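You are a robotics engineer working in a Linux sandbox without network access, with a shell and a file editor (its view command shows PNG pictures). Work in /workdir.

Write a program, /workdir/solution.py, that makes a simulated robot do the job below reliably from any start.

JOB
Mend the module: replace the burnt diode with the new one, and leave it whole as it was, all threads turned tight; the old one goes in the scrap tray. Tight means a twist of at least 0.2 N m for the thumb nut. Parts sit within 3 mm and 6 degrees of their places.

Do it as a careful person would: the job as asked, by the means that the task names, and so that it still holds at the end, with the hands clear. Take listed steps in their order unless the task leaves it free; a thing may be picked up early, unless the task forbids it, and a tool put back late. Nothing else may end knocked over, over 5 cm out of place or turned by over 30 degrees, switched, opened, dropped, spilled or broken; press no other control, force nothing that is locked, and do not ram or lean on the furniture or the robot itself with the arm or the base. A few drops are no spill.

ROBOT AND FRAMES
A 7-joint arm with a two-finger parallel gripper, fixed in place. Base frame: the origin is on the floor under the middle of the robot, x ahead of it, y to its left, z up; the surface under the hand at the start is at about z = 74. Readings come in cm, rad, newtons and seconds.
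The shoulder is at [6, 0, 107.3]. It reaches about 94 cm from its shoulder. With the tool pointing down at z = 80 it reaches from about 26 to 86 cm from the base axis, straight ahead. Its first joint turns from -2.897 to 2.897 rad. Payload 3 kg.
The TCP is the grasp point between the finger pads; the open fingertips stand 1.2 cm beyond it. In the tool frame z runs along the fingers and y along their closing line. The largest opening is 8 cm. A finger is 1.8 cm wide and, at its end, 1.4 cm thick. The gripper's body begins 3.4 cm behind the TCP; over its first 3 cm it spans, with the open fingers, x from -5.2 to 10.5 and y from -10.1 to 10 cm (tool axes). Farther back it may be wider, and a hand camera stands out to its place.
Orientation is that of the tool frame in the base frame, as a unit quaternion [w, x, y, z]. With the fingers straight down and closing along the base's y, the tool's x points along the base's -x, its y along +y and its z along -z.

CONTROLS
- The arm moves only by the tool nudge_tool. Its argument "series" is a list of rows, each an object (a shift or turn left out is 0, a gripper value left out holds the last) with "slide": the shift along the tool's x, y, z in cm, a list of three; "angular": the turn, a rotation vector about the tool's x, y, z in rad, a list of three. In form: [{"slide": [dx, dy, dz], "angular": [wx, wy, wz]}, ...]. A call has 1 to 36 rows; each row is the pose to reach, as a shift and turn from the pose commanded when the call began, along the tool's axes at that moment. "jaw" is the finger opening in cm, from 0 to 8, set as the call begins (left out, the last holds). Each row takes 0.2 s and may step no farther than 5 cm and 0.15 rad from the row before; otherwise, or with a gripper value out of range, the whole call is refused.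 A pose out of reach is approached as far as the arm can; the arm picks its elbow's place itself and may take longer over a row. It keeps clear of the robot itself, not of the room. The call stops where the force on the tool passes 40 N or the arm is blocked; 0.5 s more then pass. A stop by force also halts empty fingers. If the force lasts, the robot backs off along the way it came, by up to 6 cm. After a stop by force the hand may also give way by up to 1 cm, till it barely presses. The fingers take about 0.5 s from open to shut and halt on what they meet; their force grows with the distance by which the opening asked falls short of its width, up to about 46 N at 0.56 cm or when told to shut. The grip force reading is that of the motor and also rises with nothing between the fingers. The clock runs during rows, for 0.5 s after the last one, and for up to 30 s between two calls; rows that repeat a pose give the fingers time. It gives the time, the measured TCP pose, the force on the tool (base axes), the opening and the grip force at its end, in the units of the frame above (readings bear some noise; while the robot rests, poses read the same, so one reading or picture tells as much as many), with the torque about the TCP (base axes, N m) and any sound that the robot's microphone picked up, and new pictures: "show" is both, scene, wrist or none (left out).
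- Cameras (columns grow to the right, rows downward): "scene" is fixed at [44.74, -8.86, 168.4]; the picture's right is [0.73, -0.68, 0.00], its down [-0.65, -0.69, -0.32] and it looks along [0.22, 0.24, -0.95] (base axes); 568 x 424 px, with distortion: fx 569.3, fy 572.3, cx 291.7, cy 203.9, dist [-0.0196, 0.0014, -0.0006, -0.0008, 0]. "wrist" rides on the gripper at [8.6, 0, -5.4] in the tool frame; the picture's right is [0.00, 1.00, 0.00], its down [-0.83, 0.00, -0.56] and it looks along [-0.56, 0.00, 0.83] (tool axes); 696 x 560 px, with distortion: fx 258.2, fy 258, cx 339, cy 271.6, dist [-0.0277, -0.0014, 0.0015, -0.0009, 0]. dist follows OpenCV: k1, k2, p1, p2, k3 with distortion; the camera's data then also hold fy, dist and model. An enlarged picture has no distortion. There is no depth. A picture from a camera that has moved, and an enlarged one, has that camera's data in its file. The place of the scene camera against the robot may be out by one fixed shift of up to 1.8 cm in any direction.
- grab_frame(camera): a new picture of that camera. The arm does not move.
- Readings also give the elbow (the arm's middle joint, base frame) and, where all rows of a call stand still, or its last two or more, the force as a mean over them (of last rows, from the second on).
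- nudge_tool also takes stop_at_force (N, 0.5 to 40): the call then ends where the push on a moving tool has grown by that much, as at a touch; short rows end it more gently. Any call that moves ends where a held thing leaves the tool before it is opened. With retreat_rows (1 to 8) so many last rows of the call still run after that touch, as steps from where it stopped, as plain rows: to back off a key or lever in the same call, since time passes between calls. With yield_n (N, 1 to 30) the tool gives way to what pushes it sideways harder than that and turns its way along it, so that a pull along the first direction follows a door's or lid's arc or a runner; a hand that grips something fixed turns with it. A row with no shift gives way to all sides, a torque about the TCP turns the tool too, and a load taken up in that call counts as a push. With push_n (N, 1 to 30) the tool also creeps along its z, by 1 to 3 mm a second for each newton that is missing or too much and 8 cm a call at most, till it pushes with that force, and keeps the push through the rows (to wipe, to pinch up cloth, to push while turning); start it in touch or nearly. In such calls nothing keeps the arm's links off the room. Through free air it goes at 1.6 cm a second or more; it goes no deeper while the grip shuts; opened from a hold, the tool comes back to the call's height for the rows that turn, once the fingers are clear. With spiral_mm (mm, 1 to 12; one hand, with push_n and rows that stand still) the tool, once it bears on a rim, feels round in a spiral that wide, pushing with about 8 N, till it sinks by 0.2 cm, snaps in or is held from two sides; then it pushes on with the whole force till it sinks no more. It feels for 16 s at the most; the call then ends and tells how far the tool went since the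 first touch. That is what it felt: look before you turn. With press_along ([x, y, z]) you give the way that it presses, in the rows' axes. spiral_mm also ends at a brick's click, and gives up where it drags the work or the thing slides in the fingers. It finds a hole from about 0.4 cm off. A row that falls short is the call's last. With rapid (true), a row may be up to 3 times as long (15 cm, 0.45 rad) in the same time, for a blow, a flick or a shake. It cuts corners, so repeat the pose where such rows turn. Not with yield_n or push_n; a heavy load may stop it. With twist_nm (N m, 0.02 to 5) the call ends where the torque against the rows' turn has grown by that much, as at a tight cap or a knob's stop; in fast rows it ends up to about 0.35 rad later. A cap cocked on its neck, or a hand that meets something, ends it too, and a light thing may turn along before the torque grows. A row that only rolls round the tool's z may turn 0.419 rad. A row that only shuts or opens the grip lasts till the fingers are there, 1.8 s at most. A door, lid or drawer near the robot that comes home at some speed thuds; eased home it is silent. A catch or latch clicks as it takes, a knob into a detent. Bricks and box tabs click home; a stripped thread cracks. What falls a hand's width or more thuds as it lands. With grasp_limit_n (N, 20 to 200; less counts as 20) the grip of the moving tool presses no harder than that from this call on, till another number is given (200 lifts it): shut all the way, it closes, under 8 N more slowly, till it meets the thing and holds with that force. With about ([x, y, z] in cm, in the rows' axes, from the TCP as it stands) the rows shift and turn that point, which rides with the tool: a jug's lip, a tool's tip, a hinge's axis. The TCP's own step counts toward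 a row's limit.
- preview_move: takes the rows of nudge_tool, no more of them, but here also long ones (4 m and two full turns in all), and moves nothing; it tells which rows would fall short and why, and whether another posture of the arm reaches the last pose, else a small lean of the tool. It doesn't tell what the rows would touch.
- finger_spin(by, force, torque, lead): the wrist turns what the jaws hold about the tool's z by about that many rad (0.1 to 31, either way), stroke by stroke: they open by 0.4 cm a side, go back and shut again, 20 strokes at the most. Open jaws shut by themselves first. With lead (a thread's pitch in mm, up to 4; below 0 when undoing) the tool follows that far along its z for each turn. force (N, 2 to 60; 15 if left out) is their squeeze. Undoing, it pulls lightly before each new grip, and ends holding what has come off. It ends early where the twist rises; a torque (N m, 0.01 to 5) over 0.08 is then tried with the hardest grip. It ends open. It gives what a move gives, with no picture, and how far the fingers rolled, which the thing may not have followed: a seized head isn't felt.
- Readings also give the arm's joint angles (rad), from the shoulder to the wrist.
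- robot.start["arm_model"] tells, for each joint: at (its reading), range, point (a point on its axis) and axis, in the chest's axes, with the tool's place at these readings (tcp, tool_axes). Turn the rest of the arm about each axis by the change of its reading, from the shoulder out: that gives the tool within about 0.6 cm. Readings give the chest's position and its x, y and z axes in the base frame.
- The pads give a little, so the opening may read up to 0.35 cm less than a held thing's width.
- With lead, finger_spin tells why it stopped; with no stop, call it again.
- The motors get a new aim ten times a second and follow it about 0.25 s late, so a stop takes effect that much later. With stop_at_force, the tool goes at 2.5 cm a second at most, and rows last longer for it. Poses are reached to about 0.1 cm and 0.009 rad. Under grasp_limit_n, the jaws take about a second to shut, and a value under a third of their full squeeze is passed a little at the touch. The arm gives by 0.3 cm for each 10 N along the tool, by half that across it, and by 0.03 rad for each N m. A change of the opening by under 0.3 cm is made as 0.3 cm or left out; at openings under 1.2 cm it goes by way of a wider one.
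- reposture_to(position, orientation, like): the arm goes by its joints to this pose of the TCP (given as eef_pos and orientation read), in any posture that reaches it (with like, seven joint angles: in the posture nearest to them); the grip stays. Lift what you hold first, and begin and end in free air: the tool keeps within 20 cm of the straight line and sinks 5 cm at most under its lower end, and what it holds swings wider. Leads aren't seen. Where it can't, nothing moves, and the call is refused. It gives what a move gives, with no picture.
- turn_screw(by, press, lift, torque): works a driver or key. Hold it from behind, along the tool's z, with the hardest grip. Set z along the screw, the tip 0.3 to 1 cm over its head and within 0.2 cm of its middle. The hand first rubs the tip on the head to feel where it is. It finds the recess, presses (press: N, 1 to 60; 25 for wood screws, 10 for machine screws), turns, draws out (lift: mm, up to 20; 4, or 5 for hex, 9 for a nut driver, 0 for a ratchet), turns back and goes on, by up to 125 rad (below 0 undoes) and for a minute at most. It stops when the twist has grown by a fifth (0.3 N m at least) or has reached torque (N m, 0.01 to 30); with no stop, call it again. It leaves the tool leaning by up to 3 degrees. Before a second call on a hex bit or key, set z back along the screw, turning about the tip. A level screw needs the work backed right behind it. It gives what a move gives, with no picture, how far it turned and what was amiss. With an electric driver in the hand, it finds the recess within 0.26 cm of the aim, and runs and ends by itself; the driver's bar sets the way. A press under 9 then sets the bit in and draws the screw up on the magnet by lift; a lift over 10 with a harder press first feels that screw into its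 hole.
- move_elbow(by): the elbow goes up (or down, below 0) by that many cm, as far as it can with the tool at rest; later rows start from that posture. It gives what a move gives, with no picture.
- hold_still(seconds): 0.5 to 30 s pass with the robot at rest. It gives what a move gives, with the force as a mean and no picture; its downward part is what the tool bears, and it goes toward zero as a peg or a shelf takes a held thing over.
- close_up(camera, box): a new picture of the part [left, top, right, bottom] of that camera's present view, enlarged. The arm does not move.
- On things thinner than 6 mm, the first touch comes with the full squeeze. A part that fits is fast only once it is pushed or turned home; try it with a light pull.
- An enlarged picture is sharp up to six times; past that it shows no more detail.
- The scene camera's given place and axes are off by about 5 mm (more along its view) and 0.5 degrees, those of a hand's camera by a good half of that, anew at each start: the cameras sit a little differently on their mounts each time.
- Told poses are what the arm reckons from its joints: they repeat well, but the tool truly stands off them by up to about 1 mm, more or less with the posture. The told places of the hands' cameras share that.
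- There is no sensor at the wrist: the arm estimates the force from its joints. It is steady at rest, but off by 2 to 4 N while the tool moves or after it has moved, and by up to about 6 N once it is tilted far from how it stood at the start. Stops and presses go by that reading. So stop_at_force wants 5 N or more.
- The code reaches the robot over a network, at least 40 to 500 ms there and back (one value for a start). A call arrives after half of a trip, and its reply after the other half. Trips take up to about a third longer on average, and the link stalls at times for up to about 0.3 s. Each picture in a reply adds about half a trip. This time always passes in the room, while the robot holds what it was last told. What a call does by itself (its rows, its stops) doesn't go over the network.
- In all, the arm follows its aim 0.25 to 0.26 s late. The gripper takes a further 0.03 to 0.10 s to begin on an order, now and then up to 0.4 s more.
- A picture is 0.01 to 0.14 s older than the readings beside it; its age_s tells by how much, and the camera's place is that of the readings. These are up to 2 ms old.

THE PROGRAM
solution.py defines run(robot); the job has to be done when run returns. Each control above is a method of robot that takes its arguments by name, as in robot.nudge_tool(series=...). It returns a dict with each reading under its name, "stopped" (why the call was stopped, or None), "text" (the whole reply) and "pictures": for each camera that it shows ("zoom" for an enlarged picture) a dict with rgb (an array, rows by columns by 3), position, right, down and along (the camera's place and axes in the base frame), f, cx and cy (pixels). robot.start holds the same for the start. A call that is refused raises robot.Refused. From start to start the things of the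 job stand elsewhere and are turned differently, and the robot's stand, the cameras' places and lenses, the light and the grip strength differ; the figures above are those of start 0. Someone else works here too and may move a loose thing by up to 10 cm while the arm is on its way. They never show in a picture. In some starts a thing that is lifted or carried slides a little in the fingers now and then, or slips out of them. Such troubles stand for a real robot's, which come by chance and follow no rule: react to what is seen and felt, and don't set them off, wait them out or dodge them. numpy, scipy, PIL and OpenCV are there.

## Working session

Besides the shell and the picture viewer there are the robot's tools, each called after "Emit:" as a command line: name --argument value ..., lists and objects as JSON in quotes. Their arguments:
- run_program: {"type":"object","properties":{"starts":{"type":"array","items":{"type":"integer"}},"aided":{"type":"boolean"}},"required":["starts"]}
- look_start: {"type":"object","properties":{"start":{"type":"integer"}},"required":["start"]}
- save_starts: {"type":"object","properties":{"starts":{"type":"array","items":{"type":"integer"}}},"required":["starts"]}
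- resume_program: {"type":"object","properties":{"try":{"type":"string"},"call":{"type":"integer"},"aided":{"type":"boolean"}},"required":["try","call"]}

Start 0 reads:
clock: 0.0
eef_pos: [45.1, -16.65, 98.56]
orientation: [0.0, 0.0, 1.0, 0.0]
wrist_force: [0.0, 0.0, 0.0]
wrist_torque: [0.0, 0.0, 0.0]
grip_width: 8.0
finger_force: 0.0
joint angles: [0.154, -0.288, -0.562, 2.578, -0.208, 0.82, -0.246]
elbow: [4.4, -4.71, 139.61]
chest position: [0.0, 0.02, 107.3]
chest axes: [[1.0, 0.0, 0.0], [0.0, 1.0, 0.0], [0.0, 0.0, 1.0]]
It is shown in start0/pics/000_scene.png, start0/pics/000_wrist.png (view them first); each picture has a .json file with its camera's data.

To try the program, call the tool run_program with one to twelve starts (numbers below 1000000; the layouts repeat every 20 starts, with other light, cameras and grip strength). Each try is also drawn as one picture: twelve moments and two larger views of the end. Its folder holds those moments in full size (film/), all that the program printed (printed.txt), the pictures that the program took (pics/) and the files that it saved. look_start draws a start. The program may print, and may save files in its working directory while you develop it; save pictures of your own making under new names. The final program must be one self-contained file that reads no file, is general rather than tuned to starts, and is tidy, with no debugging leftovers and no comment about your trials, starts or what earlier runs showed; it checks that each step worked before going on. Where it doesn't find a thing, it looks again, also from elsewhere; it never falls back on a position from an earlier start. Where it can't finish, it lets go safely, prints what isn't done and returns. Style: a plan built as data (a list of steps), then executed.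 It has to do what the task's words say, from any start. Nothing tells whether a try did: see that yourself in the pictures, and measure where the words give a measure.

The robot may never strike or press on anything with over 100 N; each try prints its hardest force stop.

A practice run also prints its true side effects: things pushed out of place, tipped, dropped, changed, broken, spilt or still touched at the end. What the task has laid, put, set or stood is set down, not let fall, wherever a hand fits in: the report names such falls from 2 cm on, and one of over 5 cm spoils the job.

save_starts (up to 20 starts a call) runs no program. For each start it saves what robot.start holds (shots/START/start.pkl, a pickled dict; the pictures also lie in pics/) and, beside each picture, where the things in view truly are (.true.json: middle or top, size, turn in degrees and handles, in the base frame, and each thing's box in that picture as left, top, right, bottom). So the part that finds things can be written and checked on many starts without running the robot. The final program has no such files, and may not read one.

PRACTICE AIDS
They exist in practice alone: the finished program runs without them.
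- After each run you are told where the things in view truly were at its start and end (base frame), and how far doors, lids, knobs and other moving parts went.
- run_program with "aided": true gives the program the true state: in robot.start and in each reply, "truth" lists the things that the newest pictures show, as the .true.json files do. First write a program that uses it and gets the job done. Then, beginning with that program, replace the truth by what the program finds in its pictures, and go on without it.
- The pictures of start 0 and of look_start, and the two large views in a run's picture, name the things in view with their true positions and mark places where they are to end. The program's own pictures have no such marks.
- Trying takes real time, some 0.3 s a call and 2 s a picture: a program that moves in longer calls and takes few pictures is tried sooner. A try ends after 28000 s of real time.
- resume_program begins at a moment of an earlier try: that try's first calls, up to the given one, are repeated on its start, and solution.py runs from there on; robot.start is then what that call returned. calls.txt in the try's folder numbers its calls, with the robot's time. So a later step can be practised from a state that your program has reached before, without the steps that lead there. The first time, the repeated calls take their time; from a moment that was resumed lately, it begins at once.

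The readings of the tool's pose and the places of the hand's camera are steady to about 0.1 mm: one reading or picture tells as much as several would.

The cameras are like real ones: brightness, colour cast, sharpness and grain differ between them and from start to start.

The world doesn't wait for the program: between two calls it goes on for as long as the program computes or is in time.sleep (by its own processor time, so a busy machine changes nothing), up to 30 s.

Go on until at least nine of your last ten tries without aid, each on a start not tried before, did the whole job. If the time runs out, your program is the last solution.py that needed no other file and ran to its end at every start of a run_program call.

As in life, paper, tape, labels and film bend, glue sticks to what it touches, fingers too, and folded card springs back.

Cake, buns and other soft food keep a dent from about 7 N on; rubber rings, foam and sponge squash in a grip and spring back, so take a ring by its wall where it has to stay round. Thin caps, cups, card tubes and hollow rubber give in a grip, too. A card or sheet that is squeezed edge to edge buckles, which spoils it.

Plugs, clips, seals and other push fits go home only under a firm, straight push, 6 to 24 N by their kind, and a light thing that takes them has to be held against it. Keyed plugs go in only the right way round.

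```bash
cd /workdir; ls -laR . | head -50; cat start0/pics/*.json; nproc; free -g; python3 -c "import numpy, scipy, cv2, PIL; print(numpy.__version__, scipy.__version__, cv2.__version__, PIL.__version__)"; python3 --version
```

```text
.:
total 16
drwxr-xr-x  4 agent agent 4096 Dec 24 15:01 .
drwxr-xr-x 22 root  root  4096 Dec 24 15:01 ..
drwxr-xr-x  2 agent agent 4096 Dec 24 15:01 pics
drwxr-xr-x  3 agent agent 4096 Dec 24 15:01 start0

./pics:
total 8
drwxr-xr-x 2 agent agent 4096 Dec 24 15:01 .
drwxr-xr-x 4 agent agent 4096 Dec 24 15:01 ..

./start0:
total 12
drwxr-xr-x 3 agent agent 4096 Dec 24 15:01 .
drwxr-xr-x 4 agent agent 4096 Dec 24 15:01 ..
drwxr-xr-x 2 agent agent 4096 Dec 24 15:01 pics

./start0/pics:
total 924
drwxr-xr-x 2 agent agent   4096 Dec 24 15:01 .
drwxr-xr-x 3 agent agent   4096 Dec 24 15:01 ..
-rw-r--r-- 1 agent agent    275 Jan  1  1970 000_scene.json
-rw-r--r-- 1 agent agent 372711 Jan  1  1970 000_scene.png
-rw-r--r-- 1 agent agent    273 Jan  1  1970 000_wrist.json
-rw-r--r-- 1 agent agent 555083 Jan  1  1970 000_wrist.png
{"position": [44.74, -8.86, 168.4], "right": [0.7313, -0.6821, 0.0], "down": [-0.6457, -0.6923, -0.3222], "along": [0.2198, 0.2356, -0.9467], "f": 569.3, "cx": 291.7, "cy": 203.9, "fy": 572.3, "dist": [-0.0196, 0.0014, -0.0006, -0.0008, 0], "model": "radial", "age_s": 0.072}{"position": [36.45, -16.61, 104.02], "right": [-0.0027, 1.0, -0.0015], "down": [0.8271, 0.0032, 0.562], "along": [0.562, 0.0003, -0.8271], "f": 258.2, "cx": 339.0, "cy": 271.6, "fy": 258.0, "dist": [-0.0277, -0.0014, 0.0015, -0.0009, 0], "model": "radial", "age_s": 0.052}2
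               total        used        free      shared  buff/cache   available
Mem:               3           0           3           0           0           3
Swap:              0           0           0
2.3.5 1.16.1 4.12.0 12.3.0
Python 3.13.15
```

View /workdir/start0/pics/000_scene.png

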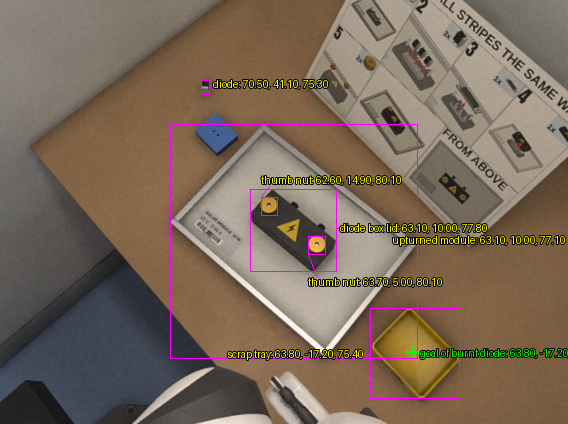

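View /workdir/start0/pics/000_wrist.png

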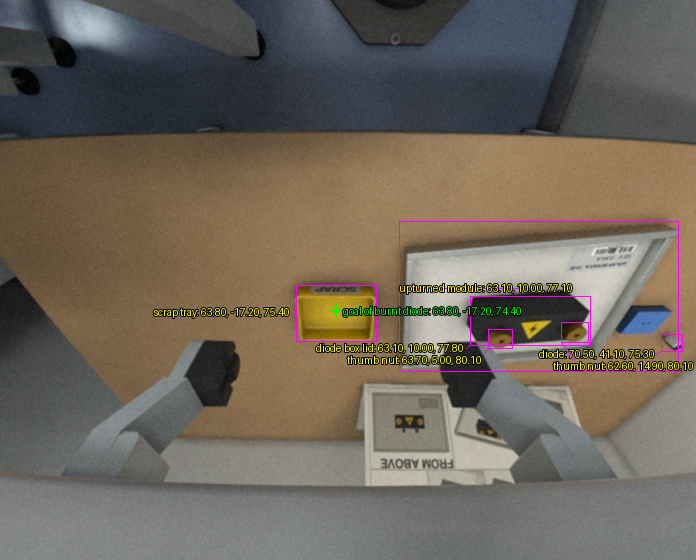

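Emit:
save_starts --starts '[0,1,2,3,4,5,6,7,8,9,10,11,12,13,14,15,16,17,18,19]'

```text
shots/0: start.pkl, pics/000_scene.true.json, pics/000_wrist.true.json
shots/1: start.pkl, pics/000_scene.true.json, pics/000_wrist.true.json
shots/2: start.pkl, pics/000_scene.true.json, pics/000_wrist.true.json
shots/3: start.pkl, pics/000_scene.true.json, pics/000_wrist.true.json
shots/4: start.pkl, pics/000_scene.true.json, pics/000_wrist.true.json
shots/5: start.pkl, pics/000_scene.true.json, pics/000_wrist.true.json
shots/6: start.pkl, pics/000_scene.true.json, pics/000_wrist.true.json
shots/7: start.pkl, pics/000_scene.true.json, pics/000_wrist.true.json
shots/8: start.pkl, pics/000_scene.true.json, pics/000_wrist.true.json
shots/9: start.pkl, pics/000_scene.true.json, pics/000_wrist.true.json
shots/10: start.pkl, pics/000_scene.true.json, pics/000_wrist.true.json
shots/11: start.pkl, pics/000_scene.true.json, pics/000_wrist.true.json
shots/12: start.pkl, pics/000_scene.true.json, pics/000_wrist.true.json
shots/13: start.pkl, pics/000_scene.true.json, pics/000_wrist.true.json
shots/14: start.pkl, pics/000_scene.true.json, pics/000_wrist.true.json
shots/15: start.pkl, pics/000_scene.true.json, pics/000_wrist.true.json
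shots/16: start.pkl, pics/000_scene.true.json, pics/000_wrist.true.json
shots/17: start.pkl, pics/000_scene.true.json, pics/000_wrist.true.json
shots/18: start.pkl, pics/000_scene.true.json, pics/000_wrist.true.json
shots/19: start.pkl, pics/000_scene.true.json, pics/000_wrist.true.json
```

Emit:
look_start --start 1

```text
clock: 0.0
eef_pos: [-0.38, 39.81, 98.56]
orientation: [0.0, 0.0, 1.0, 0.0]
wrist_force: [0.0, 0.0, 0.0]
wrist_torque: [0.0, 0.0, 0.0]
grip_width: 7.99
finger_force: 0.1
joint angles: [1.075, -0.393, 0.668, 2.639, 0.323, 0.841, 1.485]
elbow: [-1.39, -2.91, 138.98]
chest position: [-0.0, 0.01, 107.28]
chest axes: [[1.0, 0.0004, 0.0], [-0.0004, 1.0, 0.0], [0.0, 0.0, 1.0]]
pictures: runs/002_start1/pics/000_scene.png, runs/002_start1/pics/000_wrist.png
```

```bash
cd /workdir; ls -R shots/0 runs; cat shots/0/pics/*.true.json; python3 -c "
import pickle
d=pickle.load(open('shots/0/start.pkl','rb'))
for k,v in d.items():
    if k=='pictures':
        for c,p in v.items():
            print(c,{a:(b if a!='rgb' else b.shape) for a,b in p.items()})
    else: print(k,repr(v))
"
```

```text
runs:
002_start1

runs/002_start1:
pics

runs/002_start1/pics:
000_scene.json
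000_scene.png
000_wrist.json
000_wrist.png

shots/0:
pics
start.pkl

shots/0/pics:
000_scene.json
000_scene.png
000_scene.true.json
000_wrist.json
000_wrist.png
000_wrist.true.json
{"time_s": 0.0, "things": [{"name": "upturned module", "centre": [63.1, 10.0, 77.1], "size": [34.0, 24.0, 6.3], "yaw": -84.0, "tilt": 0, "foot_top_z": [74.0, 80.3], "box": [170, 124, 417, 358]}, {"name": "diode box lid", "centre": [63.1, 10.0, 77.8], "size": [13.6, 5.6, 3.2], "yaw": -84.0, "tilt": 0, "foot_top_z": [76.2, 79.4], "box": [250, 189, 336, 271]}, {"name": "diode", "centre": [70.5, 41.1, 75.3], "size": [1.8, 1.2, 2.7], "yaw": -135.0, "tilt": 0, "foot_top_z": [74.0, 76.7], "box": [201, 80, 209, 94]}, {"name": "thumb nut", "centre": [62.6, 14.9, 80.1], "size": [2.7, 2.6, 1.5], "yaw": -84.0, "tilt": 0, "foot_top_z": [79.4, 80.9], "box": [261, 197, 277, 215]}, {"name": "thumb nut", "centre": [63.7, 5.0, 80.1], "size": [2.7, 2.6, 1.5], "yaw": -84.0, "tilt": 0, "foot_top_z": [79.4, 80.9], "box": [308, 236, 325, 254]}, {"name": "scrap tray", "top": [63.8, -17.2, 74.4], "size": [10.0, 8.0], "yaw": -90.0}, {"name": "scrap tray", "centre": [63.8, -17.2, 75.4], "size": [11.0, 9.0, 2.8], "yaw": -90.0, "tilt": 0, "foot_top_z": [74.0, 76.8], "box": [370, 308, 459, 398]}]}{"time_s": 0.0, "things": [{"name": "upturned module", "centre": [63.1, 10.0, 77.1], "size": [34.0, 24.0, 6.3], "yaw": -84.0, "tilt": 0, "foot_top_z": [74.0, 80.3], "box": [399, 221, 678, 371]}, {"name": "diode box lid", "centre": [63.1, 10.0, 77.8], "size": [13.6, 5.6, 3.2], "yaw": -84.0, "tilt": 0, "foot_top_z": [76.2, 79.4], "box": [470, 296, 590, 345]}, {"name": "diode", "centre": [70.5, 41.1, 75.3], "size": [1.8, 1.2, 2.7], "yaw": -135.0, "tilt": 0, "foot_top_z": [74.0, 76.7], "box": [661, 334, 682, 351]}, {"name": "thumb nut",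 "centre": [62.6, 14.9, 80.1], "size": [2.7, 2.6, 1.5], "yaw": -84.0, "tilt": 0, "foot_top_z": [79.4, 80.9], "box": [561, 322, 588, 342]}, {"name": "thumb nut", "centre": [63.7, 5.0, 80.1], "size": [2.7, 2.6, 1.5], "yaw": -84.0, "tilt": 0, "foot_top_z": [79.4, 80.9], "box": [488, 329, 512, 348]}, {"name": "scrap tray", "top": [63.8, -17.2, 74.4], "size": [10.0, 8.0], "yaw": -90.0}, {"name": "scrap tray", "centre": [63.8, -17.2, 75.4], "size": [11.0, 9.0, 2.8], "yaw": -90.0, "tilt": 0, "foot_top_z": [74.0, 76.8], "box": [296, 285, 376, 341]}]}stopped None
text 'clock: 0.0\neef_pos: [45.1, -16.65, 98.56]\norientation: [0.0, 0.0, 1.0, 0.0]\nwrist_force: [0.0, 0.0, 0.0]\nwrist_torque: [0.0, 0.0, 0.0]\ngrip_width: 8.0\nfinger_force: 0.0\njoint angles: [0.154, -0.288, -0.562, 2.578, -0.208, 0.82, -0.246]\nelbow: [4.4, -4.71, 139.61]\nchest position: [0.0, 0.02, 107.3]\nchest axes: [[1.0, 0.0, 0.0], [0.0, 1.0, 0.0], [0.0, 0.0, 1.0]]'
clock 0.0
eef_pos [45.1, -16.65, 98.56]
orientation [0.0, 0.0, 1.0, 0.0]
wrist_force [0.0, 0.0, 0.0]
wrist_torque [0.0, 0.0, 0.0]
grip_width 8.0
finger_force 0.0
joint angles [0.154, -0.288, -0.562, 2.578, -0.208, 0.82, -0.246]
elbow [4.4, -4.71, 139.61]
chest position [0.0, 0.02, 107.3]
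chest axes [[1.0, 0.0, 0.0], [0.0, 1.0, 0.0], [0.0, 0.0, 1.0]]
scene {'position': array([ 44.74,  -8.86, 168.4 ]), 'right': array([ 0.7313, -0.6821,  0.    ]), 'down': array([-0.6457, -0.6923, -0.3222]), 'along': array([ 0.2198,  0.2356, -0.9467]), 'f': 569.3, 'cx': 291.7, 'cy': 203.9, 'fy': 572.3, 'dist': array([-0.0196,  0.0014, -0.0006, -0.0008,  0.    ]), 'model': 'radial', 'age_s': 0.072, 'rgb': (424, 568, 3)}
wrist {'position': array([ 36.45, -16.61, 104.02]), 'right': array([-0.0027,  1.    , -0.0015]), 'down': array([0.8271, 0.0032, 0.562 ]), 'along': array([ 5.620e-01,  3.000e-04, -8.271e-01]), 'f': 258.2, 'cx': 339.0, 'cy': 271.6, 'fy': 258.0, 'dist': array([-0.0277, -0.0014,  0.0015, -0.0009,  0.    ]), 'model': 'radial', 'age_s': 0.052, 'rgb': (560, 696, 3)}
arm_model {'at': [0.15446, -0.28746, -0.562, 2.5782, -0.20769, 0.82013, -0.24679], 'range': [[-2.86234, 2.86234], [-1.72788, 1.72788], [-2.86234, 2.86234], [0.10472, 3.03687], [-2.86234, 2.86234], [-0.57596, 3.12414], [-3.64774, 2.07694]], 'point': [[6.0, 0.0, 0.0], [6.0, 0.0, 0.0], [-2.85, -1.38, 30.3], [4.44, -4.69, 32.28], [36.59, -14.51, 11.97], [36.59, -14.51, 11.97], [45.12, -16.65, 1.26]], 'axis': [[0.0, 0.0, 1.0], [-0.1538, 0.9881, 0.0], [-0.2802, -0.0436, 0.959], [0.3748, 0.9147, 0.1511], [0.7088, -0.1777, -0.6826], [0.2435, 0.9699, 0.0004], [-0.0006, 0.0006, -1.0]], 'slides': [False, False, False, False, False, False, False], 'tcp': [45.11, -16.64, -8.74], 'tool_axes': [[-1.0, -0.0008, 0.0006], [-0.0008, 1.0, 0.0006], [-0.0006, 0.0006, -1.0]]}
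```

View /workdir/runs/002_start1/pics/000_scene.png

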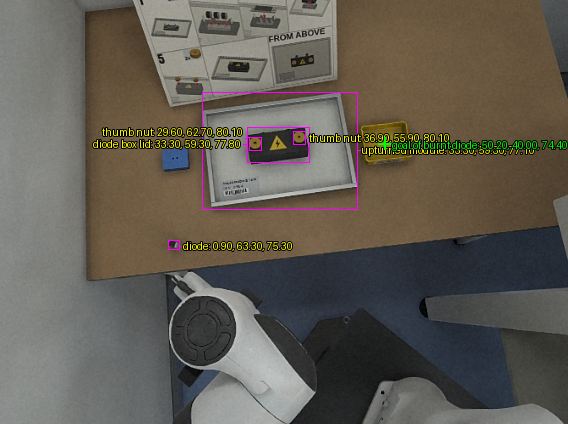

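View /workdir/runs/002_start1/pics/000_wrist.png

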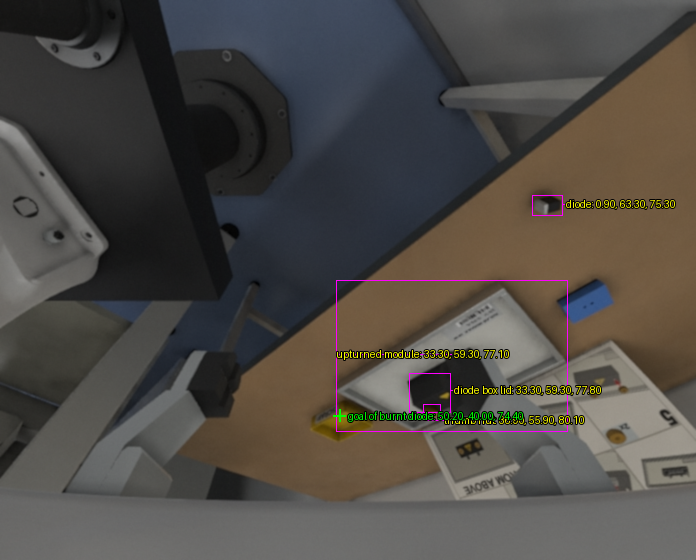

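```bash
cd /workdir; mkdir -p dev; cat > dev/mont.py <<'E'
import pickle, json, numpy as np, cv2
ims=[]
for s in range(20):
    d=pickle.load(open(f'shots/{s}/start.pkl','rb'))
    im=d['pictures']['scene']['rgb'].copy()
    cv2.putText(im,str(s),(5,25),0,1,(255,255,0),2)
    ims.append(cv2.resize(im,(568,424)))
    t=json.load(open(f'shots/{s}/pics/000_scene.true.json'))
    print(s,d['eef_pos'],d['orientation'],d['pictures']['scene']['position'],d['pictures']['scene']['rgb'].shape,d['pictures']['wrist']['rgb'].shape, d['chest position'])
    for th in t['things']:
        if 'centre' in th: print('    ',th['name'],th['centre'],th['size'],th['yaw'],th['tilt'], 'r=%.0f'%np.hypot(*th['centre'][:2]))
for k in range(4):
    sub=ims[k*6:k*6+6]
    while len(sub)<6: sub.append(np.zeros_like(ims[0]))
    m=np.vstack([np.hstack(sub[:3]),np.hstack(sub[3:])])
    cv2.imwrite(f'dev/m{k}.png',m[...,::-1])
E
python3 dev/mont.py
```

```text
0 [45.1, -16.65, 98.56] [0.0, 0.0, 1.0, 0.0] [ 44.74  -8.86 168.4 ] (424, 568, 3) (560, 696, 3) [0.0, 0.02, 107.3]
     upturned module [63.1, 10.0, 77.1] [34.0, 24.0, 6.3] -84.0 0 r=64
     diode box lid [63.1, 10.0, 77.8] [13.6, 5.6, 3.2] -84.0 0 r=64
     diode [70.5, 41.1, 75.3] [1.8, 1.2, 2.7] -135.0 0 r=82
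     thumb nut [62.6, 14.9, 80.1] [2.7, 2.6, 1.5] -84.0 0 r=64
     thumb nut [63.7, 5.0, 80.1] [2.7, 2.6, 1.5] -84.0 0 r=64
     scrap tray [63.8, -17.2, 75.4] [11.0, 9.0, 2.8] -90.0 0 r=66
1 [-0.38, 39.81, 98.56] [0.0, 0.0, 1.0, 0.0] [  6.51  34.46 172.75] (424, 568, 3) (560, 696, 3) [-0.0, 0.01, 107.28]
     upturned module [33.3, 59.3, 77.1] [34.0, 24.0, 6.3] -43.0 0 r=68
     diode box lid [33.3, 59.3, 77.8] [13.6, 5.6, 3.2] -43.0 0 r=68
     diode [0.9, 63.3, 75.3] [1.8, 1.2, 2.7] -71.0 0 r=63
     thumb nut [29.6, 62.7, 80.1] [2.7, 2.6, 1.5] -43.0 0 r=69
     thumb nut [36.9, 55.9, 80.1] [2.7, 2.6, 1.5] -43.0 0 r=67
2 [-0.19, 39.55, 99.38] [0.0, 0.0, 1.0, 0.0] [  9.33  48.27 169.68] (424, 568, 3) (560, 696, 3) [0.01, -0.01, 107.31]
     upturned module [36.6, 55.3, 77.1] [34.0, 24.0, 6.3] -49.0 0 r=66
     diode box lid [36.6, 55.3, 77.8] [13.6, 5.6, 3.2] -49.0 0 r=66
     diode [17.4, 71.7, 75.3] [1.8, 1.2, 2.7] -33.0 0 r=74
     thumb nut [33.3, 59.0, 80.1] [2.7, 2.6, 1.5] -49.0 0 r=68
     thumb nut [39.9, 51.5, 80.1] [2.7, 2.6, 1.5] -49.0 0 r=65
3 [50.46, 15.58, 100.83] [0.0, -0.001, 1.0, 0.0] [ 34.5   23.72 167.4 ] (424, 568, 3) (560, 696, 3) [0.0, 0.01, 107.31]
     upturned module [38.8, 43.2, 77.1] [34.0, 24.0, 6.3] -45.0 0 r=58
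     diode box lid [38.8, 43.2, 77.8] [13.6, 5.6, 3.2] -45.0 0 r=58
     diode [29.7, 72.5, 75.3] [1.8, 1.2, 2.7] 159.0 0 r=78
     thumb nut [35.2, 46.7, 80.1] [2.7, 2.6, 1.5] -45.0 0 r=58
     thumb nut [42.3, 39.7, 80.1] [2.7, 2.6, 1.5] -45.0 0 r=58
     scrap tray [60.8, 29.4, 75.4] [11.0, 9.0, 2.8] -45.0 0 r=68
4 [-3.2, 45.97, 108.1] [0.0, 0.0, 1.0, 0.0] [ 35.53  30.67 177.26] (424, 568, 3) (560, 696, 3) [0.01, -0.0, 107.31]
     upturned module [36.4, 58.4, 77.1] [34.0, 24.0, 6.3] -45.0 0 r=69
     diode box lid [36.4, 58.4, 77.8] [13.6, 5.6, 3.2] -45.0 0 r=69
     diode [20.8, 83.5, 75.3] [1.8, 1.2, 2.7] -160.0 0 r=86
     thumb nut [32.9, 61.9, 80.1] [2.7, 2.6, 1.5] -45.0 0 r=70
     thumb nut [40.0, 54.9, 80.1] [2.7, 2.6, 1.5] -45.0 0 r=68
5 [-3.28, 40.94, 104.84] [0.0, -0.001, 1.0, 0.0] [  4.41  47.24 169.78] (424, 568, 3) (560, 696, 3) [0.0, 0.02, 107.32]
     upturned module [37.8, 57.7, 77.1] [34.0, 24.0, 6.3] -33.0 0 r=69
     diode box lid [37.8, 57.7, 77.8] [13.6, 5.6, 3.2] -33.0 0 r=69
     diode [30.3, 81.1, 75.3] [1.8, 1.2, 2.7] 117.0 0 r=87
     thumb nut [33.6, 60.5, 80.1] [2.7, 2.6, 1.5] -33.0 0 r=69
     thumb nut [42.0, 55.0, 80.1] [2.7, 2.6, 1.5] -33.0 0 r=69
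6 [-1.33, 38.05, 103.58] [0.0, 0.001, 1.0, 0.0] [ 27.91  38.05 178.67] (424, 568, 3) (560, 696, 3) [0.01, 0.0, 107.3]
     upturned module [43.0, 57.3, 77.1] [34.0, 24.0, 6.3] -47.0 0 r=72
     diode box lid [43.0, 57.3, 77.8] [13.6, 5.6, 3.2] -47.0 0 r=72
     diode [24.2, 80.4, 75.3] [1.8, 1.2, 2.7] 157.0 0 r=84
     thumb nut [39.5, 61.0, 80.1] [2.7, 2.6, 1.5] -47.0 0 r=73
     thumb nut [46.4, 53.7, 80.1] [2.7, 2.6, 1.5] -47.0 0 r=71
7 [37.2, 31.13, 101.15] [0.0, 0.0, 1.0, 0.0] [ 25.13  21.24 168.72] (424, 568, 3) (560, 696, 3) [-0.0, -0.02, 107.31]
     upturned module [61.2, 19.4, 77.1] [34.0, 24.0, 6.3] -92.0 0 r=64
     diode box lid [61.2, 19.4, 77.8] [13.6, 5.6, 3.2] -92.0 0 r=64
     diode [78.2, 51.6, 75.3] [1.8, 1.2, 2.7] -159.0 0 r=94
     thumb nut [61.3, 24.4, 80.1] [2.7, 2.6, 1.5] -92.0 0 r=66
     thumb nut [61.0, 14.4, 80.1] [2.7, 2.6, 1.5] -92.0 0 r=63
     diode holder [65.8, 42.8, 74.8] [6.0, 5.0, 1.6] -90.0 0 r=78
8 [34.42, 44.15, 107.54] [0.0, 0.0, 1.0, 0.0] [ -4.07  47.82 196.85] (424, 568, 3) (560, 696, 3) [-0.01, 0.02, 107.3]
     upturned module [31.2, 49.5, 77.1] [34.0, 24.0, 6.3] -52.0 0 r=59
     diode box lid [31.2, 49.5, 77.8] [13.6, 5.6, 3.2] -52.0 0 r=59
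     diode [37.6, 68.7, 75.3] [1.8, 1.2, 2.7] 134.0 0 r=78
     thumb nut [28.2, 53.4, 80.1] [2.7, 2.6, 1.5] -52.0 0 r=60
     thumb nut [34.3, 45.5, 80.1] [2.7, 2.6, 1.5] -52.0 0 r=57
     scrap tray [53.7, 36.5, 75.4] [11.0, 9.0, 2.8] -45.0 0 r=65
9 [44.81, 23.12, 103.75] [0.0, 0.0, 1.0, 0.0] [ 13.84  35.4  168.96] (424, 568, 3) (560, 696, 3) [0.01, -0.0, 107.29]
     upturned module [41.7, 47.3, 77.1] [34.0, 24.0, 6.3] -41.0 0 r=63
     diode box lid [41.7, 47.3, 77.8] [13.6, 5.6, 3.2] -41.0 0 r=63
     diode [26.2, 61.3, 75.3] [1.8, 1.2, 2.7] -100.0 0 r=67
     thumb nut [37.9, 50.6, 80.1] [2.7, 2.6, 1.5] -41.0 0 r=63
     thumb nut [45.5, 44.0, 80.1] [2.7, 2.6, 1.5] -41.0 0 r=63
     scrap tray [64.3, 33.0, 75.4] [11.0, 9.0, 2.8] -45.0 0 r=72
10 [38.48, 40.65, 100.6] [0.0, 0.001, 1.0, 0.0] [ 45.94   4.53 168.97] (424, 568, 3) (560, 696, 3) [-0.02, -0.01, 107.3]
     upturned module [68.3, 18.3, 77.1] [34.0, 24.0, 6.3] -88.0 0 r=71
     diode box lid [68.3, 18.3, 77.8] [13.6, 5.6, 3.2] -88.0 0 r=71
     diode [78.5, 46.9, 75.3] [1.8, 1.2, 2.7] -4.0 0 r=91
     thumb nut [68.1, 23.3, 80.1] [2.7, 2.6, 1.5] -88.0 0 r=72
     thumb nut [68.5, 13.3, 80.1] [2.7, 2.6, 1.5] -88.0 0 r=70
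     diode holder [70.8, 42.8, 74.8] [6.0, 5.0, 1.6] -90.0 0 r=83
11 [4.86, 40.7, 101.36] [0.0, 0.001, 1.0, 0.0] [  4.95  48.09 169.78] (424, 568, 3) (560, 696, 3) [0.03, -0.01, 107.28]
     upturned module [22.9, 55.3, 77.1] [34.0, 24.0, 6.3] -47.0 0 r=60
     diode box lid [22.9, 55.3, 77.8] [13.6, 5.6, 3.2] -47.0 0 r=60
     diode [6.4, 67.4, 75.3] [1.8, 1.2, 2.7] 141.0 0 r=68
     thumb nut [19.5, 58.9, 80.1] [2.7, 2.6, 1.5] -47.0 0 r=62
     thumb nut [26.3, 51.6, 80.1] [2.7, 2.6, 1.5] -47.0 0 r=58
     diode holder [9.2, 76.8, 74.8] [6.0, 5.0, 1.6] -45.0 0 r=77
12 [37.27, 12.42, 106.62] [0.0, 0.0, 1.0, 0.0] [ 52.78  12.54 166.71] (424, 568, 3) (560, 696, 3) [0.01, -0.01, 107.29]
     upturned module [62.0, 24.6, 77.1] [34.0, 24.0, 6.3] -91.0 0 r=67
     diode box lid [62.0, 24.6, 77.8] [13.6, 5.6, 3.2] -91.0 0 r=67
     diode [80.3, 40.9, 75.3] [1.8, 1.2, 2.7] -144.0 0 r=90
     thumb nut [62.1, 29.6, 80.1] [2.7, 2.6, 1.5] -91.0 0 r=69
     thumb nut [61.9, 19.6, 80.1] [2.7, 2.6, 1.5] -91.0 0 r=65
13 [40.42, 36.54, 99.77] [0.0, 0.0, 1.0, -0.001] [ 11.27  36.17 169.76] (424, 568, 3) (560, 696, 3) [-0.01, 0.0, 107.29]
     upturned module [35.3, 49.5, 77.1] [34.0, 24.0, 6.3] -48.0 0 r=61
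     diode box lid [35.3, 49.5, 77.8] [13.6, 5.6, 3.2] -48.0 0 r=61
     diode [18.6, 74.7, 75.3] [1.8, 1.2, 2.7] -13.0 0 r=77
     thumb nut [32.0, 53.2, 80.1] [2.7, 2.6, 1.5] -48.0 0 r=62
     thumb nut [38.7, 45.7, 80.1] [2.7, 2.6, 1.5] -48.0 0 r=60
     scrap tray [57.3, 33.0, 75.4] [11.0, 9.0, 2.8] -45.0 0 r=66
     leaflet [45.3, 75.2, 87.3] [42.0, 19.3, 26.5] -44.0 0 r=88
14 [38.01, 30.1, 105.3] [-0.001, 0.0, 1.0, 0.0] [ 13.67  57.99 167.23] (424, 568, 3) (560, 696, 3) [0.01, -0.04, 107.29]
     upturned module [30.9, 65.7, 77.1] [34.0, 24.0, 6.3] -44.0 0 r=73
     diode box lid [30.9, 65.7, 77.8] [13.6, 5.6, 3.2] -44.0 0 r=73
     diode [10.6, 75.9, 75.3] [1.8, 1.2, 2.7] -71.0 0 r=77
     thumb nut [27.2, 69.1, 80.1] [2.7, 2.6, 1.5] -44.0 0 r=74
     thumb nut [34.5, 62.2, 80.1] [2.7, 2.6, 1.5] -44.0 0 r=71
     scrap tray [53.8, 50.6, 75.4] [11.0, 9.0, 2.8] -45.0 0 r=74
15 [50.44, 20.27, 102.73] [0.0, 0.0, 1.0, 0.0] [ 27.17  30.79 167.76] (424, 568, 3) (560, 696, 3) [-0.01, -0.01, 107.29]
     upturned module [36.7, 56.7, 77.1] [34.0, 24.0, 6.3] -50.0 0 r=68
     diode box lid [36.7, 56.7, 77.8] [13.6, 5.6, 3.2] -50.0 0 r=68
     diode [23.6, 81.6, 75.3] [1.8, 1.2, 2.7] 30.0 0 r=85
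     thumb nut [33.5, 60.6, 80.1] [2.7, 2.6, 1.5] -50.0 0 r=69
     thumb nut [39.9, 52.9, 80.1] [2.7, 2.6, 1.5] -50.0 0 r=66
     scrap tray [53.7, 36.5, 75.4] [11.0, 9.0, 2.8] -45.0 0 r=65
16 [18.29, 45.02, 102.42] [0.0, 0.0, 1.0, -0.001] [ 49.72  -6.91 141.72] (424, 568, 3) (560, 696, 3) [0.01, 0.01, 107.3]
     upturned module [42.1, 56.3, 77.1] [34.0, 24.0, 6.3] -40.0 0 r=70
     diode box lid [42.1, 56.3, 77.8] [13.6, 5.6, 3.2] -40.0 0 r=70
     diode [24.8, 80.7, 75.3] [1.8, 1.2, 2.7] 79.0 0 r=84
     thumb nut [38.3, 59.5, 80.1] [2.7, 2.6, 1.5] -40.0 0 r=71
     thumb nut [45.9, 53.1, 80.1] [2.7, 2.6, 1.5] -40.0 0 r=70
     diode holder [30.4, 76.8, 74.8] [6.0, 5.0, 1.6] -45.0 0 r=83
17 [42.79, 22.85, 100.16] [0.0, 0.0, 1.0, 0.0] [ 16.44  53.33 171.11] (424, 568, 3) (560, 696, 3) [-0.01, -0.0, 107.3]
     upturned module [36.4, 64.1, 77.1] [34.0, 24.0, 6.3] -44.0 0 r=74
     diode box lid [36.4, 64.1, 77.8] [13.6, 5.6, 3.2] -44.0 0 r=74
     diode [13.8, 78.7, 75.3] [1.8, 1.2, 2.7] 79.0 0 r=80
     thumb nut [32.8, 67.6, 80.1] [2.7, 2.6, 1.5] -44.0 0 r=75
     thumb nut [40.0, 60.6, 80.1] [2.7, 2.6, 1.5] -44.0 0 r=73
     scrap tray [57.3, 47.1, 75.4] [11.0, 9.0, 2.8] -45.0 0 r=74
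18 [8.54, 45.52, 105.51] [0.0, 0.0, 1.0, 0.0] [ 30.26  26.17 172.75] (424, 568, 3) (560, 696, 3) [0.01, -0.0, 107.28]
     upturned module [32.2, 44.3, 77.1] [34.0, 24.0, 6.3] -51.0 0 r=55
     diode box lid [32.2, 44.3, 77.8] [13.6, 5.6, 3.2] -51.0 0 r=55
     diode [30.0, 79.6, 75.3] [1.8, 1.2, 2.7] -70.0 0 r=85
     thumb nut [29.0, 48.2, 80.1] [2.7, 2.6, 1.5] -51.0 0 r=56
     thumb nut [35.4, 40.4, 80.1] [2.7, 2.6, 1.5] -51.0 0 r=54
     diode holder [19.8, 66.2, 74.8] [6.0, 5.0, 1.6] -45.0 0 r=69
19 [33.18, 35.15, 106.1] [0.0, -0.001, 1.0, 0.0] [ 21.34  47.4  171.02] (424, 568, 3) (560, 696, 3) [0.02, -0.02, 107.29]
     upturned module [34.0, 66.6, 77.1] [34.0, 24.0, 6.3] -47.0 0 r=75
     diode box lid [34.0, 66.6, 77.8] [13.6, 5.6, 3.2] -47.0 0 r=75
     diode [15.6, 80.3, 75.3] [1.8, 1.2, 2.7] 153.0 0 r=82
     thumb nut [30.6, 70.2, 80.1] [2.7, 2.6, 1.5] -47.0 0 r=77
     thumb nut [37.4, 62.9, 80.1] [2.7, 2.6, 1.5] -47.0 0 r=73
     scrap tray [53.7, 50.6, 75.4] [11.0, 9.0, 2.8] -45.0 0 r=74
```

View /workdir/dev/m0.png

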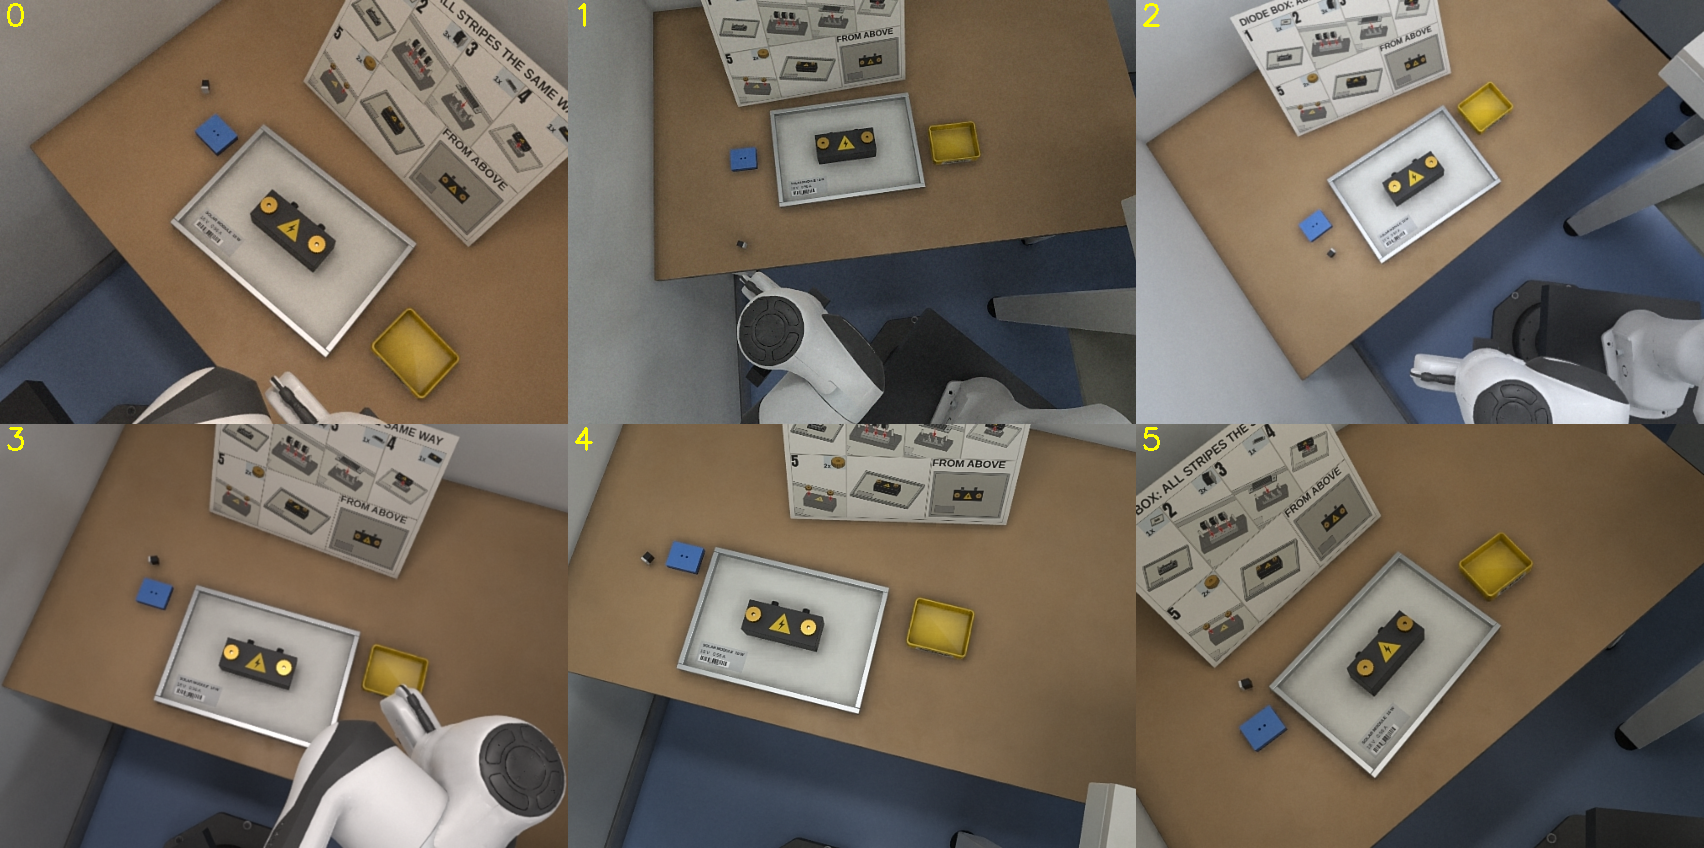

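View /workdir/dev/m1.png

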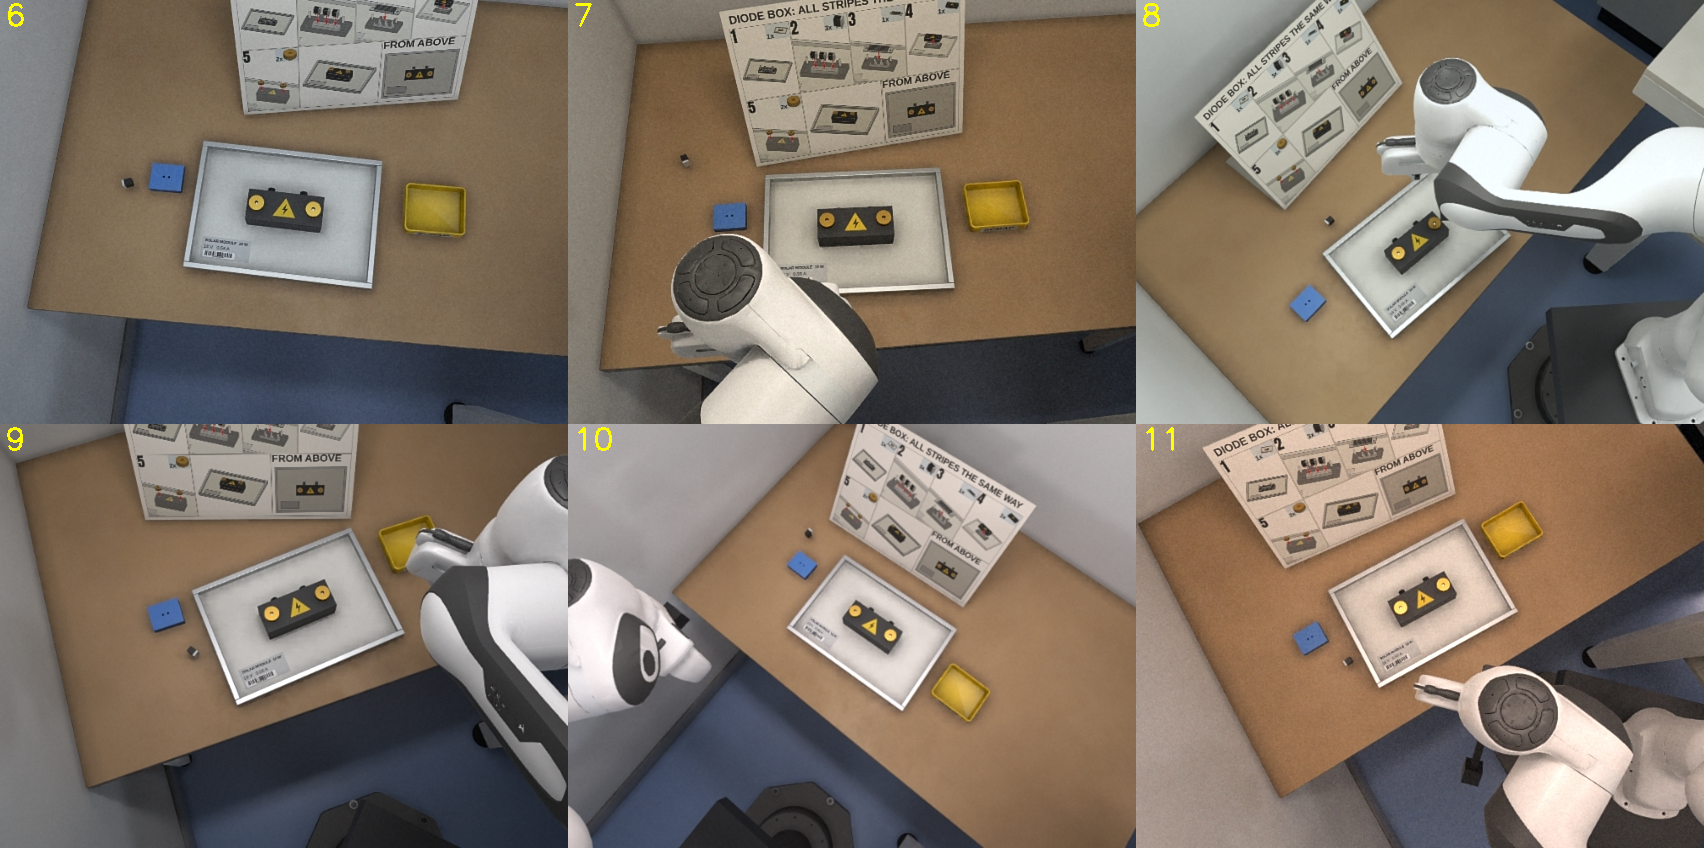

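View /workdir/dev/m2.png

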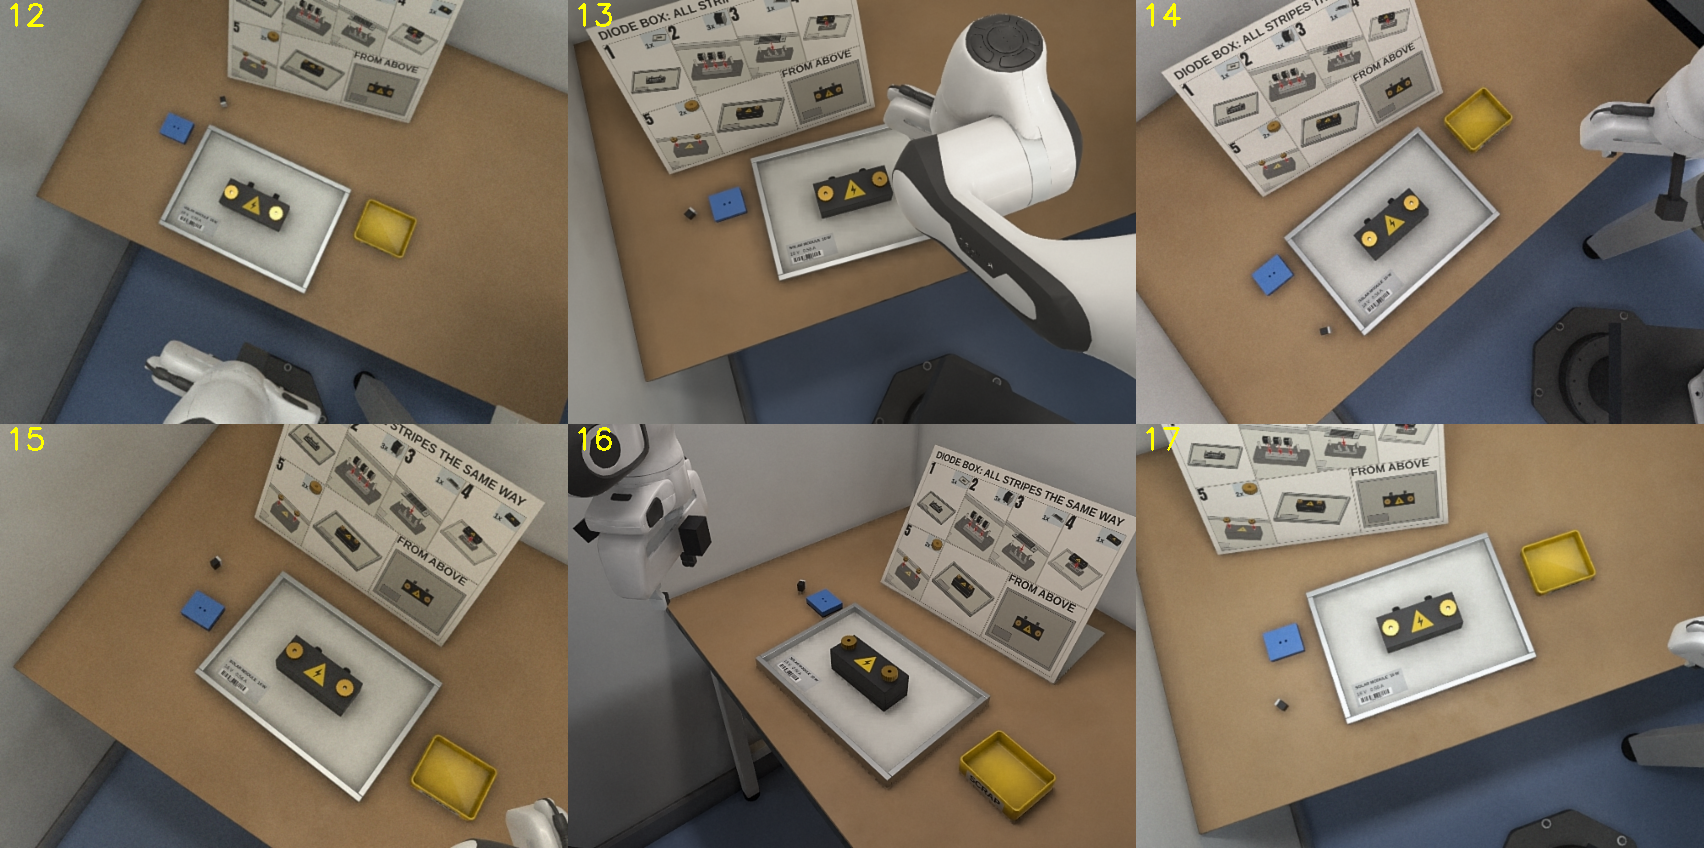

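```bash
cd /workdir; cat > solution.py <<'E'
import numpy as np
def run(robot):
    print(robot.start.keys())
    for box in ([0,0,320,180],[10,20,130,110],[100,10,220,100],[190,0,310,90],[60,90,180,180],[140,60,310,170],[105,200,135,225],[235,160,335,230]):
        r=robot.close_up(camera='scene',box=box)
        p=r['pictures']['zoom']
        print({k:(v if k!='rgb' else v.shape) for k,v in p.items()})
    print(r['text']); print(r.get('truth'))
E
```

```text
(no output)
```

Emit:
run_program --starts '[13]' --aided true

```text
start 13: the program ran to its end; ended at 1 s after 8 calls; force stops 0; side effects: none; picture: runs/003_start13/film.png
truly, at the start (base frame, cm): upturned module middle [35.3, 49.5, 77.1], turned -48.0 degrees; diode box lid middle [35.3, 49.5, 77.8], turned -48.0 degrees; diode middle [18.6, 74.7, 75.3], turned -13.0 degrees; thumb nut middle [32.0, 53.2, 80.1], turned -48.0 degrees; thumb nut middle [38.7, 45.7, 80.1], turned -48.0 degrees; scrap tray top [57.3, 33.0, 74.4], turned -45.0 degrees; scrap tray middle [57.3, 33.0, 75.4], turned -45.0 degrees; leaflet middle [45.3, 75.2, 87.3], turned -44.0 degrees
truly, at the end (base frame, cm): upturned module middle [35.3, 49.5, 77.1], turned -48.0 degrees; diode box lid middle [35.3, 49.5, 77.8], turned -48.0 degrees; diode middle [18.6, 74.7, 75.3], turned -13.0 degrees; thumb nut middle [32.0, 53.2, 80.1], turned -48.0 degrees; thumb nut middle [38.7, 45.7, 80.1], turned -48.0 degrees; scrap tray top [57.3, 33.0, 74.4], turned -45.0 degrees; scrap tray middle [57.3, 33.0, 75.4], turned -45.0 degrees; leaflet middle [45.3, 75.2, 87.3], turned -44.0 degrees
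[-0.8632, -0.4292, -0.2657]), 'along': array([ 0.2379,  0.1183, -0.9641]), 'f': 2404.6, 'cx': 900.5, 'cy': 903.7, 'age_s': 0.096, 'rgb': (421, 568, 3)}
{'position': array([ 11.27,  36.17, 169.76]), 'right': array([ 0.4452, -0.8954,  0.    ]), 'down': array([-0.8632, -0.4292, -0.2657]), 'along': array([ 0.2379,  0.1183, -0.9641]), 'f': 2411.4, 'cx': 479.4, 'cy': 951.9, 'age_s': 0.123, 'rgb': (421, 568, 3)}
{'position': array([ 11.27,  36.17, 169.76]), 'right': array([ 0.4452, -0.8954,  0.    ]), 'down': array([-0.8632, -0.4292, -0.2657]), 'along': array([ 0.2379,  0.1183, -0.9641]), 'f': 2413.6, 'cx': 1090.2, 'cy': 532.4, 'age_s': 0.073, 'rgb': (421, 568, 3)}
{'position': array([ 11.27,  36.17, 169.76]), 'right': array([ 0.4452, -0.8954,  0.    ]), 'down': array([-0.8632, -0.4292, -0.2657]), 'along': array([ 0.2379,  0.1183, -0.9641]), 'f': 1718.1, 'cx': 506.8, 'cy': 506.0, 'age_s': 0.09, 'rgb': (421, 568, 3)}
{'position': array([ 11.27,  36.17, 169.76]), 'right': array([ 0.4452, -0.8954,  0.    ]), 'down': array([-0.8632, -0.4292, -0.2657]), 'along': array([ 0.2379,  0.1183, -0.9641]), 'f': 7752.9, 'cx': 2871.2, 'cy': 81.0, 'age_s': 0.117, 'rgb': (421, 568, 3)}
{'position': array([ 11.27,  36.17, 169.76]), 'right': array([ 0.4452, -0.8954,  0.    ]), 'down': array([-0.8632, -0.4292, -0.2657]), 'along': array([ 0.2379,  0.1183, -0.9641]), 'f': 2923.8, 'cx': 322.0, 'cy': 260.8, 'age_s': 0.068, 'rgb': (421, 568, 3)}
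5.68 times; it has an f, cx and cy of its own
[{'name': 'upturned module', 'centre': [35.3, 49.5, 77.1], 'size': [34.0, 24.0, 6.3], 'yaw': -48.0, 'tilt': 0, 'foot_top_z': [74.0, 80.3]}, {'name': 'diode box lid', 'centre': [35.3, 49.5, 77.8], 'size': [13.6, 5.6, 3.2], 'yaw': -48.0, 'tilt': 0, 'foot_top_z': [76.2, 79.4]}, {'name': 'diode', 'centre': [18.6, 74.7, 75.3], 'size': [1.8, 1.2, 2.7], 'yaw': -13.0, 'tilt': 0, 'foot_top_z': [74.0, 76.7]}, {'name': 'thumb nut', 'centre': [32.0, 53.2, 80.1], 'size': [2.7, 2.6, 1.5], 'yaw': -48.0, 'tilt': 0, 'foot_top_z': [79.4, 80.9]}, {'name': 'thumb nut', 'centre': [38.7, 45.7, 80.1], 'size': [2.7, 2.6, 1.5], 'yaw': -48.0, 'tilt': 0, 'foot_top_z': [79.4, 80.9]}, {'name': 'scrap tray', 'top': [57.3, 33.0, 74.4], 'size': [10.0, 8.0], 'yaw': -45.0}, {'name': 'scrap tray', 'centre': [57.3, 33.0, 75.4], 'size': [11.0, 9.0, 2.8], 'yaw': -45.0, 'tilt': 0, 'foot_top_z': [74.0, 76.8]}, {'name': 'leaflet', 'centre': [45.3, 75.2, 87.3], 'size': [42.0, 19.3, 26.5], 'yaw': -44.0, 'tilt': 0, 'foot_top_z': [74.0, 100.5]}]
```

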